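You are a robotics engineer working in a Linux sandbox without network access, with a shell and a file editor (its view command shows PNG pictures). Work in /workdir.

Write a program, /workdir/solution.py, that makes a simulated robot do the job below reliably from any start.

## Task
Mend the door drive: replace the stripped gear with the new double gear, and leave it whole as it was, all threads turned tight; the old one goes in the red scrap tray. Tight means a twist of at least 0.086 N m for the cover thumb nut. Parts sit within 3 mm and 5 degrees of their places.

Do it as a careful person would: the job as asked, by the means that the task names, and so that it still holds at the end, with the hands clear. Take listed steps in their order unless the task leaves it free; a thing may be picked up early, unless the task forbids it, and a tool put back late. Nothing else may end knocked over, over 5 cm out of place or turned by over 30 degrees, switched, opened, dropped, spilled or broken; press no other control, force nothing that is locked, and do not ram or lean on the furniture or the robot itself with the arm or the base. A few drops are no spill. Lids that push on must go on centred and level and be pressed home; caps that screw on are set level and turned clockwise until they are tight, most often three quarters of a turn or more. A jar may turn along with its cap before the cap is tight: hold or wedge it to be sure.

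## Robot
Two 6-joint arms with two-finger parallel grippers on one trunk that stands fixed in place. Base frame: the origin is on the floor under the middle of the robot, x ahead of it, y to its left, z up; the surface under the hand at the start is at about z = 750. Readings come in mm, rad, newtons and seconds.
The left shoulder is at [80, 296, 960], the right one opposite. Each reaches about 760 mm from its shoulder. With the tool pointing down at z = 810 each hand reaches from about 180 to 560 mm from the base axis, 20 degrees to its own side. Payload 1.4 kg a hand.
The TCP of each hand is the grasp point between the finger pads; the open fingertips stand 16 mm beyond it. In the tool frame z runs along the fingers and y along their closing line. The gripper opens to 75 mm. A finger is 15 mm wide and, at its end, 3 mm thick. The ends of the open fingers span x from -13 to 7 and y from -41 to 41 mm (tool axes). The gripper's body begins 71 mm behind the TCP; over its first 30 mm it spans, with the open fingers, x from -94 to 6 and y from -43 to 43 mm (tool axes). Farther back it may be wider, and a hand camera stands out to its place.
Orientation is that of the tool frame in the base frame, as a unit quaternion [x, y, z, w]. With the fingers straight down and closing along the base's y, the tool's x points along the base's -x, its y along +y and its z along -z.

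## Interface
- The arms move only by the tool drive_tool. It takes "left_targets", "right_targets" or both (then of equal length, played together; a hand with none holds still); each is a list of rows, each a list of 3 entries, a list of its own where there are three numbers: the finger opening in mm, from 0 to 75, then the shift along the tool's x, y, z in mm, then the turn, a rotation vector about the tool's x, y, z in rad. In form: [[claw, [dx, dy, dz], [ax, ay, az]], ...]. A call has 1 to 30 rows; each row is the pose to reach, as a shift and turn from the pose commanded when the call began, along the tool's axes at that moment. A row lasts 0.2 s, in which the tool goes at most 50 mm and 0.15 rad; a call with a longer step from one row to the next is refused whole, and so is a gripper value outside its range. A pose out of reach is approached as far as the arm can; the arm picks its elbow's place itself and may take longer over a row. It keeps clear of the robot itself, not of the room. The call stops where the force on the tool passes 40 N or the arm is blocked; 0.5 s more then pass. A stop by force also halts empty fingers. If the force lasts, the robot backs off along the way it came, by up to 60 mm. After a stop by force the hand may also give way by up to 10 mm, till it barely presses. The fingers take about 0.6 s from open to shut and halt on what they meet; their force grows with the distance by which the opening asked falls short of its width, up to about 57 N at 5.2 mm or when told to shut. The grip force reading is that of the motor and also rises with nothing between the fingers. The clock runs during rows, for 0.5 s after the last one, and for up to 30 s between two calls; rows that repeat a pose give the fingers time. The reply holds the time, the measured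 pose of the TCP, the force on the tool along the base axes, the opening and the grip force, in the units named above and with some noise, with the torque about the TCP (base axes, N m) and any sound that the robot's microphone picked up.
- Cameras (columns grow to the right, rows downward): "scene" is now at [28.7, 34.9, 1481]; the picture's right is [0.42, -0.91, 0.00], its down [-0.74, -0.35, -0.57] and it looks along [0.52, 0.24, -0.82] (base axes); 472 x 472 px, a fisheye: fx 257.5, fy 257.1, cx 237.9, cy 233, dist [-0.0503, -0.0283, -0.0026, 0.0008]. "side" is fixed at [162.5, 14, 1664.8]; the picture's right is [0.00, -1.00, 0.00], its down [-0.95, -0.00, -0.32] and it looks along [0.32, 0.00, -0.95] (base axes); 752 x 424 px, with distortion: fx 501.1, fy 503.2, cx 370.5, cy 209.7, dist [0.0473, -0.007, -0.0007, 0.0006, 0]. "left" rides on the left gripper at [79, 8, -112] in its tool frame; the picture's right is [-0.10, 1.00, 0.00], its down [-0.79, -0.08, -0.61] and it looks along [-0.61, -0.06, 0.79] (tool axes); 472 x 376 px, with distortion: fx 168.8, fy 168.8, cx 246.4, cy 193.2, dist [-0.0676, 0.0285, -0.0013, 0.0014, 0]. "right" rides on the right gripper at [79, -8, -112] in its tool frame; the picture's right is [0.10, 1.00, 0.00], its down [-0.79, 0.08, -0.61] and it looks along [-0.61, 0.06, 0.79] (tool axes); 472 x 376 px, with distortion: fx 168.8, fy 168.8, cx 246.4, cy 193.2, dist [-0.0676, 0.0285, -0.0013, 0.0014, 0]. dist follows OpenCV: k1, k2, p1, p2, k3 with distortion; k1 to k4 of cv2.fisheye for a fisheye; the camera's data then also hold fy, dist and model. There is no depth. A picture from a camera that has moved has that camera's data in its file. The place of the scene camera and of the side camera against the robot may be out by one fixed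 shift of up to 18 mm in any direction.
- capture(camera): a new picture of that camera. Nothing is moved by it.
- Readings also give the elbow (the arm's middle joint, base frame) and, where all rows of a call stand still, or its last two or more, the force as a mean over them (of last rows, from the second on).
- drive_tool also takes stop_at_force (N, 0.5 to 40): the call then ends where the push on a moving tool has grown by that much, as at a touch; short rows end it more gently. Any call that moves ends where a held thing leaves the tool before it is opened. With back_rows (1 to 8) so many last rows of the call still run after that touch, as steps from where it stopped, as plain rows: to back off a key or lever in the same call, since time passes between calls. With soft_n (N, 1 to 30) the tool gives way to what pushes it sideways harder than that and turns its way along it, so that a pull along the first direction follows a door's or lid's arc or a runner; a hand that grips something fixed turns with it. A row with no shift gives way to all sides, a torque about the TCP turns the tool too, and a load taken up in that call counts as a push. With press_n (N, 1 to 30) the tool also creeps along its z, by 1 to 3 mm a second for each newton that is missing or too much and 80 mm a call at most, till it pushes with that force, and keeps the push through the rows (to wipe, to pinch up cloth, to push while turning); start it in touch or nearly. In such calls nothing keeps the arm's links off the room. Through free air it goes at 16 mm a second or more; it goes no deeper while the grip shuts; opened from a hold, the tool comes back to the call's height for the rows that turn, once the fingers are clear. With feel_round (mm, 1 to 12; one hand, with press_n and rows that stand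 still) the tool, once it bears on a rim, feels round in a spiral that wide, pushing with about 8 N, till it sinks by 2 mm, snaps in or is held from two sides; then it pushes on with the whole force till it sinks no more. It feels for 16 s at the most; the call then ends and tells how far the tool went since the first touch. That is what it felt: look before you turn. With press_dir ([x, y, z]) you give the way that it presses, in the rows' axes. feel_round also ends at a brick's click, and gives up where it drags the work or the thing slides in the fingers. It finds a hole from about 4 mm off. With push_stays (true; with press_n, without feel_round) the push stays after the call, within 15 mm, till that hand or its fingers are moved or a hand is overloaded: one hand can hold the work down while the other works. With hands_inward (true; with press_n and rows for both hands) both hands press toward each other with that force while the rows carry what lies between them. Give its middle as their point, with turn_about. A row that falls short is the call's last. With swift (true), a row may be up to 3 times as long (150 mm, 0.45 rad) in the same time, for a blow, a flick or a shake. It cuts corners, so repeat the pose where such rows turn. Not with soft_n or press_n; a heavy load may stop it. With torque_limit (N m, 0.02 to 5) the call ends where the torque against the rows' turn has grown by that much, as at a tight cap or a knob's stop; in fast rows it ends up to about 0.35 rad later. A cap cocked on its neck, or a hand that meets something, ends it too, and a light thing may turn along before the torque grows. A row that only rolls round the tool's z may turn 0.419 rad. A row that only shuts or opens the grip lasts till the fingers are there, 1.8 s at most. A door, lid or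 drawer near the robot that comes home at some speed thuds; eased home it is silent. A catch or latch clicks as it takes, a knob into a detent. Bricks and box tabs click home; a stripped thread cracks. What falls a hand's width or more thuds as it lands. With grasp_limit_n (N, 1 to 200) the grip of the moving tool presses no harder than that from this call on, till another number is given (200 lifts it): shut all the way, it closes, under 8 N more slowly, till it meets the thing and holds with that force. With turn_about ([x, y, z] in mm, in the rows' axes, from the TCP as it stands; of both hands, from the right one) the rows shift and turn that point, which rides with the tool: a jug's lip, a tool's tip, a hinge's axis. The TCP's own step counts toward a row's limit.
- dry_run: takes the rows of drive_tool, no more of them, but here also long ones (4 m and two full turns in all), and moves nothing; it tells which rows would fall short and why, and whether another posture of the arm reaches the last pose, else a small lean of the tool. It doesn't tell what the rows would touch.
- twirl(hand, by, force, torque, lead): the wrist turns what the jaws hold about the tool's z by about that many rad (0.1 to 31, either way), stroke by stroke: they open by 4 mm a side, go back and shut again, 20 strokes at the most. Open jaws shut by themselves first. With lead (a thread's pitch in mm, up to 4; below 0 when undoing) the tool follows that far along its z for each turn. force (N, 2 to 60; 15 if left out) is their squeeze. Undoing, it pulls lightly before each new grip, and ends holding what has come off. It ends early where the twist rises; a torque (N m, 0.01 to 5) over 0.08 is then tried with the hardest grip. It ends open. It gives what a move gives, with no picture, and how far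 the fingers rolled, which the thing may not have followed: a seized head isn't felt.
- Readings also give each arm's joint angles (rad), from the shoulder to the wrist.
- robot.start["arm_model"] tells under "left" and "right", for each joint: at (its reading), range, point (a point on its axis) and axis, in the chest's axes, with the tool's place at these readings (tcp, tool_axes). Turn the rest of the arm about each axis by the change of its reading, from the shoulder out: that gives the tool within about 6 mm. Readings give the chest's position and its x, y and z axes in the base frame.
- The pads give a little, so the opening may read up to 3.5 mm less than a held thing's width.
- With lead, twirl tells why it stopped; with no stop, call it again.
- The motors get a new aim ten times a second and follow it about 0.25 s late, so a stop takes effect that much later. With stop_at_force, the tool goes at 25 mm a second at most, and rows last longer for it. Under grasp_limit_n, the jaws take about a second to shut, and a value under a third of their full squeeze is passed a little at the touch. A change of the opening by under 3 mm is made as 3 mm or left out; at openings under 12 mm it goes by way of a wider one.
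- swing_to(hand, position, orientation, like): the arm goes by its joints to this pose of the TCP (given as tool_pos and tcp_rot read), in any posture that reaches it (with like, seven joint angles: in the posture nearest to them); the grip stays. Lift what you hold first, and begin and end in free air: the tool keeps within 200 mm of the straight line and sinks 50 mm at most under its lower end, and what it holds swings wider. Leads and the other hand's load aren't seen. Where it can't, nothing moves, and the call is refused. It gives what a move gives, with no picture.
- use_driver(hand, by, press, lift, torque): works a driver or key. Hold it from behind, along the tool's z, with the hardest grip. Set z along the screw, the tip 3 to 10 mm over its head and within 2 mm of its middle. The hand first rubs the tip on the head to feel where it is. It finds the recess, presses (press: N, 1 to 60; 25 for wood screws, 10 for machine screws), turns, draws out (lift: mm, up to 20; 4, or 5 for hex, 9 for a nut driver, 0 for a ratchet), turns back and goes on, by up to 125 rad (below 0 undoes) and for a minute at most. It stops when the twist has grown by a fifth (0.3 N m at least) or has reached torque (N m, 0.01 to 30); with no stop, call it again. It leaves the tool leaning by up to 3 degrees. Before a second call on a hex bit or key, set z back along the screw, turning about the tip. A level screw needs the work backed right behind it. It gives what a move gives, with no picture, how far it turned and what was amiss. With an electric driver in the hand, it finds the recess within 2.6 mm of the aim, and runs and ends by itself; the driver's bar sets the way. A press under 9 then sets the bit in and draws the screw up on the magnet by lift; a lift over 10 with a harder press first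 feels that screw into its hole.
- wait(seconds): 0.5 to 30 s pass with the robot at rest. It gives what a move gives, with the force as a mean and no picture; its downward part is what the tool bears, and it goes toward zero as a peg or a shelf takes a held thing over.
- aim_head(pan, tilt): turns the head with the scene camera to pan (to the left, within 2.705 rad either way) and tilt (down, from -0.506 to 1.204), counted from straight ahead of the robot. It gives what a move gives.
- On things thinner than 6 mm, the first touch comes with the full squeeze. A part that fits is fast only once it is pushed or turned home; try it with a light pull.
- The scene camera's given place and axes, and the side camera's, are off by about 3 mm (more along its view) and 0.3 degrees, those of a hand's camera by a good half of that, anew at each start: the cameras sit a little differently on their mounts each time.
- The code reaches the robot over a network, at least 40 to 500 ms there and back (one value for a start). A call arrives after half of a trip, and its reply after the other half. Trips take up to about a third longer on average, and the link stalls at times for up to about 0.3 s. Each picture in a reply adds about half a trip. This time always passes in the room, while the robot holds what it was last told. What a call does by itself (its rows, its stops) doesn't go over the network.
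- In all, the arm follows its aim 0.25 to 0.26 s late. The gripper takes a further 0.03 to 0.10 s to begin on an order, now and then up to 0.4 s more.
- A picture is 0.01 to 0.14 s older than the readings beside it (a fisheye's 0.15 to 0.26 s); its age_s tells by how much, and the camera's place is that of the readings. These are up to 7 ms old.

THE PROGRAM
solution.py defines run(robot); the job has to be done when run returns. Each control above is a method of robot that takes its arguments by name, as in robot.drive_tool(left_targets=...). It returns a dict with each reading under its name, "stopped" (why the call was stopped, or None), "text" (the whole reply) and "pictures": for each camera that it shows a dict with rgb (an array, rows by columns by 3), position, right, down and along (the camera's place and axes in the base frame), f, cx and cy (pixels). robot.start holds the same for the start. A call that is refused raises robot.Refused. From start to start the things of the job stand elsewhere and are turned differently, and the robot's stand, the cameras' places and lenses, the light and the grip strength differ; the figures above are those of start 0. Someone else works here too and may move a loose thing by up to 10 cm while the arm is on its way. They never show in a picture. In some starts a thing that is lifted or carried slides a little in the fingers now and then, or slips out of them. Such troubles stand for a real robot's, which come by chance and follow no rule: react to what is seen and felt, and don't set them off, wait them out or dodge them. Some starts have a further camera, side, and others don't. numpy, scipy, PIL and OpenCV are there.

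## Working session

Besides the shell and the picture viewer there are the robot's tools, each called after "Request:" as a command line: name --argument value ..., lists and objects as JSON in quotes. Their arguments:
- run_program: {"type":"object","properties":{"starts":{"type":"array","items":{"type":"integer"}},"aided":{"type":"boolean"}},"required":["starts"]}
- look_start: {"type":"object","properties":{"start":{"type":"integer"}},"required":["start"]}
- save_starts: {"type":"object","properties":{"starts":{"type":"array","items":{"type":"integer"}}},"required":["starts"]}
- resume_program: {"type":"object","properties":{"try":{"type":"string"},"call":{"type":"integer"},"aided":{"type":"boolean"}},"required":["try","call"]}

Start 0 reads:
time_s: 0.0
left_tool_pos: [312.0, 243.7, 1012.1]
left_tcp_rot: [0.0, 1.0, 0.002, 0.002]
left_contact_force: [0.3, 0.3, -0.9]
left_ft_torque: [-0.02, 0.0, -0.02]
left_opening: 75.1
left_finger_force: 0.1
left_joint angles: [0.19, 0.115, 0.0, 1.576, 1.447, 1.574, 0.19]
left_elbow: [109.1, 290.1, 1221.9]
right_tool_pos: [270.1, -47.5, 985.0]
right_tcp_rot: [-0.002, 1.0, -0.002, 0.004]
right_contact_force: [0.1, -0.1, -0.1]
right_ft_torque: [0.01, 0.01, 0.0]
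right_opening: 75.1
right_finger_force: 0.1
right_joint angles: [0.785, 0.332, 0.0, 1.417, 1.391, 1.578, 0.78]
right_elbow: [135.0, -225.2, 1209.9]
chest position: [-0.2, -0.1, 960.1]
chest axes: [[1.0, 0.0004, 0.0], [-0.0004, 1.0, 0.0], [0.0, 0.0, 1.0]]
head pan, tilt: [0.436, 0.958]
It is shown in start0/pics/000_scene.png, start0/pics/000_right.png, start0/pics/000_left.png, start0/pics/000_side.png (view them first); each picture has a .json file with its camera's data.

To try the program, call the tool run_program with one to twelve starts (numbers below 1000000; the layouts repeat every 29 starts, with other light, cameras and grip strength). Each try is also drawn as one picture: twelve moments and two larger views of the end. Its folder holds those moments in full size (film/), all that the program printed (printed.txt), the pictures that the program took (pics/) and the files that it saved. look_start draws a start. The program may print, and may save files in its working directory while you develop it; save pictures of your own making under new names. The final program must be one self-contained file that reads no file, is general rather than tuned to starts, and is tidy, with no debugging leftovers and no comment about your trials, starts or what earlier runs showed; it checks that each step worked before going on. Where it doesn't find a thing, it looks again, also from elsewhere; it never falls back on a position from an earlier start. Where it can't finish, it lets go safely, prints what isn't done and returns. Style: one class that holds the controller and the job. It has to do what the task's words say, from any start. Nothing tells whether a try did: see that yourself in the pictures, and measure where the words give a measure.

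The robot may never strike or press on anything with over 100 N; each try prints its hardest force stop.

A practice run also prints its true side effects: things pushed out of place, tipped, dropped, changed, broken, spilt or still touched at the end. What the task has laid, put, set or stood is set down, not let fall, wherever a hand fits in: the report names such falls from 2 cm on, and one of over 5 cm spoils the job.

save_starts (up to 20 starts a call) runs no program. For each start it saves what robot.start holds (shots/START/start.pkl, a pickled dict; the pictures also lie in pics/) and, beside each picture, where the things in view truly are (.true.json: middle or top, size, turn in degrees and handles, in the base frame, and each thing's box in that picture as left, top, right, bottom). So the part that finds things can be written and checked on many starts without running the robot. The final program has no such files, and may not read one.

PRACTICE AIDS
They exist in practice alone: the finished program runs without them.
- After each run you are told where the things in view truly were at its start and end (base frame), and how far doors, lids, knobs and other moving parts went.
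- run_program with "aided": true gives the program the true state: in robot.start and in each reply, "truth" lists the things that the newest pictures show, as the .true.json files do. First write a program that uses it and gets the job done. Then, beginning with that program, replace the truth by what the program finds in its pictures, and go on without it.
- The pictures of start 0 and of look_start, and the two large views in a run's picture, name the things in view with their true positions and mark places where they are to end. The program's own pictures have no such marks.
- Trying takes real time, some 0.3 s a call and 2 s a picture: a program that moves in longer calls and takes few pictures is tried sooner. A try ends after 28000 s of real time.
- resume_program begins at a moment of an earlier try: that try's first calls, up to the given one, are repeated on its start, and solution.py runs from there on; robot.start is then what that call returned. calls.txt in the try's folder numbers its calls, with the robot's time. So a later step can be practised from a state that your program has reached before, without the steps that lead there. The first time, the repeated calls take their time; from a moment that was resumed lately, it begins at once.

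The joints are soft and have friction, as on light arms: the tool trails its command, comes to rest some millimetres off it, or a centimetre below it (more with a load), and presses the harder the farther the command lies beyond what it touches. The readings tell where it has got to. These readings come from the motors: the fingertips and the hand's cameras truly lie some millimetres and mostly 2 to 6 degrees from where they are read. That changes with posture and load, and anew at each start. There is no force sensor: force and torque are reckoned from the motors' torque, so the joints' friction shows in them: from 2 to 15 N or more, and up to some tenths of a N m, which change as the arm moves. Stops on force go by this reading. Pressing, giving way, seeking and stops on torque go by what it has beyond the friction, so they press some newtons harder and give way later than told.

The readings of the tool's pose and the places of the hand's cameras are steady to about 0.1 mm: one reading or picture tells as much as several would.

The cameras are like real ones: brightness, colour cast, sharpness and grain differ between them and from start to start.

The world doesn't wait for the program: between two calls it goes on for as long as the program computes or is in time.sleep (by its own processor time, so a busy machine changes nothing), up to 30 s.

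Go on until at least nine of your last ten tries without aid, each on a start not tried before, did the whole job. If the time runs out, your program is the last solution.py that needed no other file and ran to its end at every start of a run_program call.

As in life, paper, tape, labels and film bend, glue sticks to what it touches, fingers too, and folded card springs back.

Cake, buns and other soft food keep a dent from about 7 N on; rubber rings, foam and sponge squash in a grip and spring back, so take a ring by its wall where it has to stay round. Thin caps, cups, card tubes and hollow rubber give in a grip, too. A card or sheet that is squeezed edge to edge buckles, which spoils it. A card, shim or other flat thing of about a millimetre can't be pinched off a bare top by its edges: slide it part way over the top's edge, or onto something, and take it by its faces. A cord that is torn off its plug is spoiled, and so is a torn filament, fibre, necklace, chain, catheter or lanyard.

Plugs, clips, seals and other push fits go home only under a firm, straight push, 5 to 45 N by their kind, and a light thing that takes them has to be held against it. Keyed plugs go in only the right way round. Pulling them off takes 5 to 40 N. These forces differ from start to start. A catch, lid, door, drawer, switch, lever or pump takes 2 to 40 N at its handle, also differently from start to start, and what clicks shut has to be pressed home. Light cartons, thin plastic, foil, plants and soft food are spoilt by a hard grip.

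```bash
cd /workdir; ls -laR . | head -50; cat start0/pics/*.json; nproc; free -g; python3 -c "import cv2, scipy, numpy; print(cv2.__version__, scipy.__version__, numpy.__version__)"
```

```text
.:
total 16
drwxr-xr-x  4 agent agent 4096 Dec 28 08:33 .
drwxr-xr-x 22 root  root  4096 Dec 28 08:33 ..
drwxr-xr-x  2 agent agent 4096 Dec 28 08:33 pics
drwxr-xr-x  3 agent agent 4096 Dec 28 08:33 start0

./pics:
total 8
drwxr-xr-x 2 agent agent 4096 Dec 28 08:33 .
drwxr-xr-x 4 agent agent 4096 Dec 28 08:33 ..

./start0:
total 12
drwxr-xr-x 3 agent agent 4096 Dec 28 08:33 .
drwxr-xr-x 4 agent agent 4096 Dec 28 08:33 ..
drwxr-xr-x 2 agent agent 4096 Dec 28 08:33 pics

./start0/pics:
total 1260
drwxr-xr-x 2 agent agent   4096 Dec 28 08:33 .
drwxr-xr-x 3 agent agent   4096 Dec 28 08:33 ..
-rw-r--r-- 1 agent agent    273 Jan  1  1970 000_left.json
-rw-r--r-- 1 agent agent 234060 Jan  1  1970 000_left.png
-rw-r--r-- 1 agent agent    274 Jan  1  1970 000_right.json
-rw-r--r-- 1 agent agent 270993 Jan  1  1970 000_right.png
-rw-r--r-- 1 agent agent    270 Jan  1  1970 000_scene.json
-rw-r--r-- 1 agent agent 316673 Jan  1  1970 000_scene.png
-rw-r--r-- 1 agent agent    267 Jan  1  1970 000_side.json
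-rw-r--r-- 1 agent agent 431537 Jan  1  1970 000_side.png
{"position": [232.7, 251.2, 1124.2], "right": [0.095, 0.9955, 0.0031], "down": [0.785, -0.0769, 0.6148], "along": [0.6123, -0.056, -0.7886], "f": 168.8, "cx": 246.4, "cy": 193.2, "fy": 168.8, "dist": [-0.0676, 0.0285, -0.0013, 0.0014, 0], "model": "radial", "age_s": 0.045}{"position": [190.4, -54.2, 1096.9], "right": [-0.1054, 0.9944, -0.0044], "down": [0.7814, 0.0855, 0.6181], "along": [0.615, 0.0617, -0.786], "f": 168.8, "cx": 246.4, "cy": 193.2, "fy": 168.8, "dist": [-0.0676, 0.0285, -0.0013, 0.0014, 0], "model": "radial", "age_s": 0.047}{"position": [28.7, 34.9, 1481.0], "right": [0.423, -0.9061, 0.0], "down": [-0.7418, -0.3463, -0.5743], "along": [0.5204, 0.243, -0.8186], "f": 257.5, "cx": 237.9, "cy": 233.0, "fy": 257.1, "dist": [-0.0503, -0.0283, -0.0026, 0.0008], "model": "fisheye", "age_s": 0.162}{"position": [162.5, 14.0, 1664.8], "right": [0.0001, -1.0, 0.0], "down": [-0.9483, -0.0001, -0.3174], "along": [0.3174, 0.0, -0.9483], "f": 501.1, "cx": 370.5, "cy": 209.7, "fy": 503.2, "dist": [0.0473, -0.007, -0.0007, 0.0006, 0], "model": "radial", "age_s": 0.026}2
               total        used        free      shared  buff/cache   available
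Mem:               3           0           3           0           0           3
Swap:              0           0           0
4.12.0 1.16.1 2.3.5
```

View /workdir/start0/pics/000_scene.png

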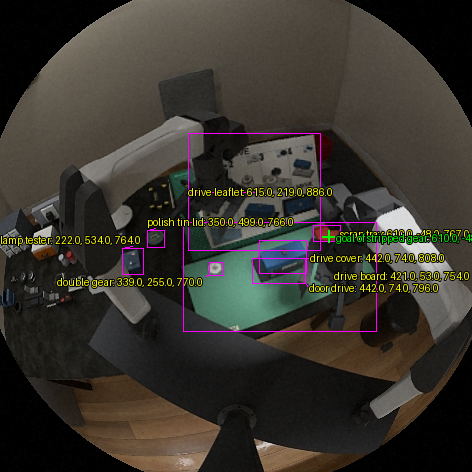

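View /workdir/start0/pics/000_right.png

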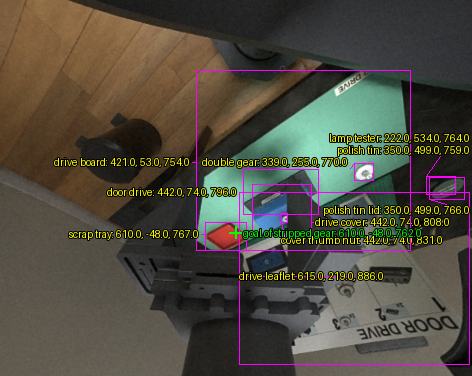

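View /workdir/start0/pics/000_left.png

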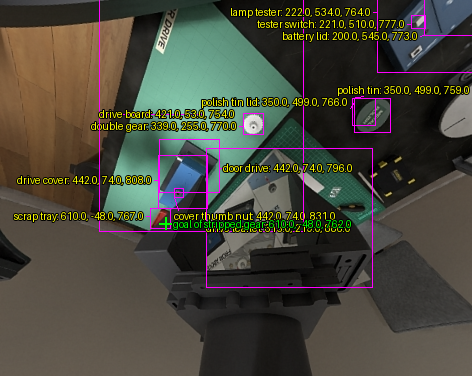

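View /workdir/start0/pics/000_side.png

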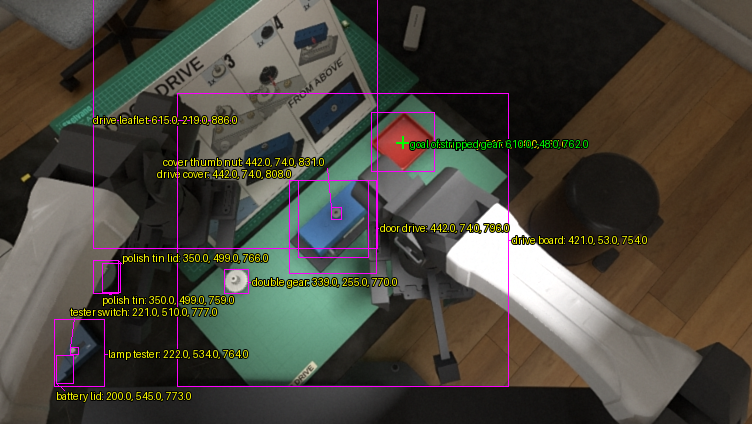

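Request:
save_starts --starts '[0,1,2,3,4,5,6,7,8,9,10,11,12,13,14,15,16,17,18,19]'

```text
shots/0: start.pkl, pics/000_scene.true.json, pics/000_right.true.json, pics/000_left.true.json, pics/000_side.true.json
shots/1: start.pkl, pics/000_scene.true.json, pics/000_right.true.json, pics/000_left.true.json, pics/000_side.true.json
shots/2: start.pkl, pics/000_scene.true.json, pics/000_right.true.json, pics/000_left.true.json, pics/000_side.true.json
shots/3: start.pkl, pics/000_scene.true.json, pics/000_right.true.json, pics/000_left.true.json, pics/000_side.true.json
shots/4: start.pkl, pics/000_scene.true.json, pics/000_right.true.json, pics/000_left.true.json, pics/000_side.true.json
shots/5: start.pkl, pics/000_scene.true.json, pics/000_right.true.json, pics/000_left.true.json, pics/000_side.true.json
shots/6: start.pkl, pics/000_scene.true.json, pics/000_right.true.json, pics/000_left.true.json, pics/000_side.true.json
shots/7: start.pkl, pics/000_scene.true.json, pics/000_right.true.json, pics/000_left.true.json, pics/000_side.true.json
shots/8: start.pkl, pics/000_scene.true.json, pics/000_right.true.json, pics/000_left.true.json, pics/000_side.true.json
shots/9: start.pkl, pics/000_scene.true.json, pics/000_right.true.json, pics/000_left.true.json, pics/000_side.true.json
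shots/10: start.pkl, pics/000_scene.true.json, pics/000_right.true.json, pics/000_left.true.json, pics/000_side.true.json
shots/11: start.pkl, pics/000_scene.true.json, pics/000_right.true.json, pics/000_left.true.json, pics/000_side.true.json
shots/12: start.pkl, pics/000_scene.true.json, pics/000_right.true.json, pics/000_left.true.json, pics/000_side.true.json
shots/13: start.pkl, pics/000_scene.true.json, pics/000_right.true.json, pics/000_left.true.json, pics/000_side.true.json
shots/14: start.pkl, pics/000_scene.true.json, pics/000_right.true.json, pics/000_left.true.json, pics/000_side.true.json
shots/15: start.pkl, pics/000_scene.true.json, pics/000_right.true.json, pics/000_left.true.json, pics/000_side.true.json
shots/16: start.pkl, pics/000_scene.true.json, pics/000_right.true.json, pics/000_left.true.json, pics/000_side.true.json
shots/17: start.pkl, pics/000_scene.true.json, pics/000_right.true.json, pics/000_left.true.json, pics/000_side.true.json
shots/18: start.pkl, pics/000_scene.true.json, pics/000_right.true.json, pics/000_left.true.json, pics/000_side.true.json
shots/19: start.pkl, pics/000_scene.true.json, pics/000_right.true.json, pics/000_left.true.json, pics/000_side.true.json
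```

Request:
save_starts --starts '[20,21,22,23,24,25,26,27,28,29,30,31]'

```text
shots/20: start.pkl, pics/000_scene.true.json, pics/000_right.true.json, pics/000_left.true.json, pics/000_side.true.json
shots/21: start.pkl, pics/000_scene.true.json, pics/000_right.true.json, pics/000_left.true.json, pics/000_side.true.json
shots/22: start.pkl, pics/000_scene.true.json, pics/000_right.true.json, pics/000_left.true.json, pics/000_side.true.json
shots/23: start.pkl, pics/000_scene.true.json, pics/000_right.true.json, pics/000_left.true.json, pics/000_side.true.json
shots/24: start.pkl, pics/000_scene.true.json, pics/000_right.true.json, pics/000_left.true.json, pics/000_side.true.json
shots/25: start.pkl, pics/000_scene.true.json, pics/000_right.true.json, pics/000_left.true.json, pics/000_side.true.json
shots/26: start.pkl, pics/000_scene.true.json, pics/000_right.true.json, pics/000_left.true.json, pics/000_side.true.json
shots/27: start.pkl, pics/000_scene.true.json, pics/000_right.true.json, pics/000_left.true.json, pics/000_side.true.json
shots/28: start.pkl, pics/000_scene.true.json, pics/000_right.true.json, pics/000_left.true.json, pics/000_side.true.json
shots/29: start.pkl, pics/000_scene.true.json, pics/000_right.true.json, pics/000_left.true.json, pics/000_side.true.json
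shots/30: start.pkl, pics/000_scene.true.json, pics/000_right.true.json, pics/000_left.true.json, pics/000_side.true.json
shots/31: start.pkl, pics/000_scene.true.json, pics/000_right.true.json, pics/000_left.true.json, pics/000_side.true.json
```

```bash
cd /workdir; ls -R shots/0; cat shots/0/pics/000_side.true.json; python3 -c "
import pickle
d=pickle.load(open('shots/0/start.pkl','rb'))
for k,v in d.items():
    if k=='pictures':
        for c,p in v.items(): print(c,{a:(b if a!='rgb' else b.shape) for a,b in p.items()})
    else: print(k,':',v)
"
```

```text
shots/0:
pics
start.pkl

shots/0/pics:
000_left.json
000_left.png
000_left.true.json
000_right.json
000_right.png
000_right.true.json
000_scene.json
000_scene.png
000_scene.true.json
000_side.json
000_side.png
000_side.true.json
{"time_s": 0.0, "things": [{"name": "double gear", "centre": [339.0, 255.0, 770.0], "size": [39.0, 39.0, 25.0], "yaw": -95.0, "tilt": 0, "foot_top_z": [758.0, 783.0], "box": [224, 269, 248, 293]}, {"name": "drive cover", "centre": [442.0, 74.0, 808.0], "size": [136.0, 54.0, 34.0], "yaw": -45.0, "tilt": 0, "foot_top_z": [791.0, 825.0], "box": [298, 180, 368, 257]}, {"name": "cover thumb nut", "centre": [442.0, 74.0, 831.0], "size": [18.0, 17.0, 13.0], "yaw": -45.0, "tilt": 0, "foot_top_z": [825.0, 838.0], "box": [331, 207, 341, 219]}, {"name": "red scrap tray", "top": [610.0, -48.0, 762.0], "size": [88.0, 78.0], "yaw": -45.0}, {"name": "drive board", "centre": [421.0, 53.0, 754.0], "size": [600.0, 256.0, 8.0], "yaw": -45.0, "tilt": 0, "foot_top_z": [750.0, 758.0], "box": [177, 93, 508, 386]}, {"name": "door drive", "centre": [442.0, 74.0, 796.0], "size": [172.0, 84.0, 76.0], "yaw": -45.0, "tilt": 0, "foot_top_z": [758.0, 834.0], "box": [289, 180, 376, 273]}, {"name": "drive leaflet", "centre":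 [615.0, 219.0, 886.0], "size": [420.0, 193.0, 265.0], "yaw": -45.0, "tilt": 0, "foot_top_z": [753.0, 1018.0], "box": [93, -9, 377, 248]}, {"name": "polish tin lid", "centre": [350.0, 499.0, 766.0], "size": [64.0, 64.0, 8.0], "yaw": -45.0, "tilt": 0, "foot_top_z": [762.0, 770.0], "box": [93, 260, 118, 293]}, {"name": "polish tin", "centre": [350.0, 499.0, 759.0], "size": [60.0, 60.0, 18.0], "yaw": -45.0, "tilt": 0, "foot_top_z": [750.0, 768.0], "box": [102, 263, 120, 292]}, {"name": "tester switch", "centre": [221.0, 510.0, 777.0], "handles": [[221.0, 510.0, 778.0]], "moves": "slides", "axis": [0.71, -0.7, 0.0], "now": 0.0, "shut_open": [0.0, 12.0], "box": [70, 347, 78, 354]}, {"name": "lamp tester", "centre": [222.0, 534.0, 764.0], "size": [92.0, 73.0, 28.0], "yaw": -45.0, "tilt": 0, "foot_top_z": [750.0, 777.0], "box": [54, 319, 104, 386]}, {"name": "battery lid", "centre": [200.0, 545.0, 773.0], "handles": [[178.0, 522.0, 773.0]], "moves": "turns", "axis": [-0.71, 0.7, 0.0], "pivot": [241.0, 552.0, 773.0], "now": -0.0, "shut_open": [0.0, 115.0], "box": [56, 355, 73, 383]}, {"name": "scrap tray", "centre": [610.0, -48.0, 767.0], "size": [96.0, 86.0, 18.0], "yaw": -45.0, "tilt": 0, "foot_top_z": [758.0, 776.0], "box": [371, 112, 434, 171]}]}stopped : None
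text : time_s: 0.0
left_tool_pos: [312.0, 243.7, 1012.1]
left_tcp_rot: [0.0, 1.0, 0.002, 0.002]
left_contact_force: [0.3, 0.3, -0.9]
left_ft_torque: [-0.02, 0.0, -0.02]
left_opening: 75.1
left_finger_force: 0.1
left_joint angles: [0.19, 0.115, 0.0, 1.576, 1.447, 1.574, 0.19]
left_elbow: [109.1, 290.1, 1221.9]
right_tool_pos: [270.1, -47.5, 985.0]
right_tcp_rot: [-0.002, 1.0, -0.002, 0.004]
right_contact_force: [0.1, -0.1, -0.1]
right_ft_torque: [0.01, 0.01, 0.0]
right_opening: 75.1
right_finger_force: 0.1
right_joint angles: [0.785, 0.332, 0.0, 1.417, 1.391, 1.578, 0.78]
right_elbow: [135.0, -225.2, 1209.9]
chest position: [-0.2, -0.1, 960.1]
chest axes: [[1.0, 0.0004, 0.0], [-0.0004, 1.0, 0.0], [0.0, 0.0, 1.0]]
head pan, tilt: [0.436, 0.958]
time_s : 0.0
left_tool_pos : [312.0, 243.7, 1012.1]
left_tcp_rot : [0.0, 1.0, 0.002, 0.002]
left_contact_force : [0.3, 0.3, -0.9]
left_ft_torque : [-0.02, 0.0, -0.02]
left_opening : 75.1
left_finger_force : 0.1
left_joint angles : [0.19, 0.115, 0.0, 1.576, 1.447, 1.574, 0.19]
left_elbow : [109.1, 290.1, 1221.9]
right_tool_pos : [270.1, -47.5, 985.0]
right_tcp_rot : [-0.002, 1.0, -0.002, 0.004]
right_contact_force : [0.1, -0.1, -0.1]
right_ft_torque : [0.01, 0.01, 0.0]
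right_opening : 75.1
right_finger_force : 0.1
right_joint angles : [0.785, 0.332, 0.0, 1.417, 1.391, 1.578, 0.78]
right_elbow : [135.0, -225.2, 1209.9]
chest position : [-0.2, -0.1, 960.1]
chest axes : [[1.0, 0.0004, 0.0], [-0.0004, 1.0, 0.0], [0.0, 0.0, 1.0]]
head pan, tilt : [0.436, 0.958]
scene {'position': array([  28.7,   34.9, 1481. ]), 'right': array([ 0.423 , -0.9061,  0.    ]), 'down': array([-0.7418, -0.3463, -0.5743]), 'along': array([ 0.5204,  0.243 , -0.8186]), 'f': 257.5, 'cx': 237.9, 'cy': 233.0, 'fy': 257.1, 'dist': array([-0.0503, -0.0283, -0.0026,  0.0008]), 'model': 'fisheye', 'age_s': 0.162, 'rgb': (472, 472, 3)}
right {'position': array([ 190.4,  -54.2, 1096.9]), 'right': array([-0.1054,  0.9944, -0.0044]), 'down': array([0.7814, 0.0855, 0.6181]), 'along': array([ 0.615 ,  0.0617, -0.786 ]), 'f': 168.8, 'cx': 246.4, 'cy': 193.2, 'fy': 168.8, 'dist': array([-0.0676,  0.0285, -0.0013,  0.0014,  0.    ]), 'model': 'radial', 'age_s': 0.047, 'rgb': (376, 472, 3)}
left {'position': array([ 232.7,  251.2, 1124.2]), 'right': array([0.095 , 0.9955, 0.0031]), 'down': array([ 0.785 , -0.0769,  0.6148]), 'along': array([ 0.6123, -0.056 , -0.7886]), 'f': 168.8, 'cx': 246.4, 'cy': 193.2, 'fy': 168.8, 'dist': array([-0.0676,  0.0285, -0.0013,  0.0014,  0.    ]), 'model': 'radial', 'age_s': 0.045, 'rgb': (376, 472, 3)}
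side {'position': array([ 162.5,   14. , 1664.8]), 'right': array([ 1.e-04, -1.e+00,  0.e+00]), 'down': array([-9.483e-01, -1.000e-04, -3.174e-01]), 'along': array([ 0.3174,  0.    , -0.9483]), 'f': 501.1, 'cx': 370.5, 'cy': 209.7, 'fy': 503.2, 'dist': array([ 0.0473, -0.007 , -0.0007,  0.0006,  0.    ]), 'model': 'radial', 'age_s': 0.026, 'rgb': (424, 752, 3)}
arm_model : {'left': {'at': [0.19111, 0.11502, 0.00017, 1.57586, 1.44758, 1.57499, 0.19094], 'range': [[-2.58309, 3.01942], [-1.53589, 2.05949], [0.0, 0.0], [0.03491, 3.05433], [-1.53589, 1.53589], [0.03491, 3.10669], [-2.05949, 2.05949]], 'point': [[60.0, 300.0, -40.9], [79.6, 296.2, 0.0], [79.6, 296.2, 0.0], [109.4, 290.4, 262.3], [355.2, 242.9, 292.5], [394.3, 235.3, 218.6], [355.6, 243.0, 183.2]], 'axis': [[0.0, 0.0, -1.0], [0.1899, 0.9818, 0.0], [0.0, 0.0, 0.0], [0.1899, 0.9818, 0.0], [0.1899, 0.9818, 0.0], [0.9818, -0.1899, 0.0032], [-0.0039, -0.0034, 1.0]], 'slides': [False, False, False, False, False, False, False], 'tcp': [312.1, 243.4, 52.0], 'tool_axes': [[-1.0, 0.0001, -0.0039], [0.0001, 1.0, 0.0034], [0.0039, 0.0034, -1.0]]}, 'right': {'at': [0.7861, 0.33091, 0.0, 1.41668, 1.39033, 1.57865, 0.78051], 'range': [[-2.58309, 3.01942], [-1.53589, 2.05949], [0.0, 0.0], [0.03491, 3.05433], [-1.53589, 1.53589], [0.03491, 3.10669], [-2.05949, 2.05949]], 'point': [[60.0, -300.0, -40.9], [74.1, -285.8, 0.0], [74.1, -285.8, 0.0], [134.7, -225.2, 249.7], [312.6, -47.0, 265.7], [340.7, -18.9, 191.8], [313.1, -47.0, 156.4]], 'axis': [[0.0, 0.0, 1.0], [-0.7076, 0.7066, 0.0], [0.0, 0.0, 0.0], [-0.7076, 0.7066, 0.0], [-0.7076, 0.7066, 0.0], [-0.7066, -0.7076, -0.0038], [0.0082, -0.0029, -1.0]], 'slides': [False, False, False, False, False, False, False], 'tcp': [270.2, -47.6, 25.0], 'tool_axes': [[-1.0, -0.0055, -0.0082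], [-0.0055, 1.0, -0.0029], [0.0082, -0.0029, -1.0]]}}
```

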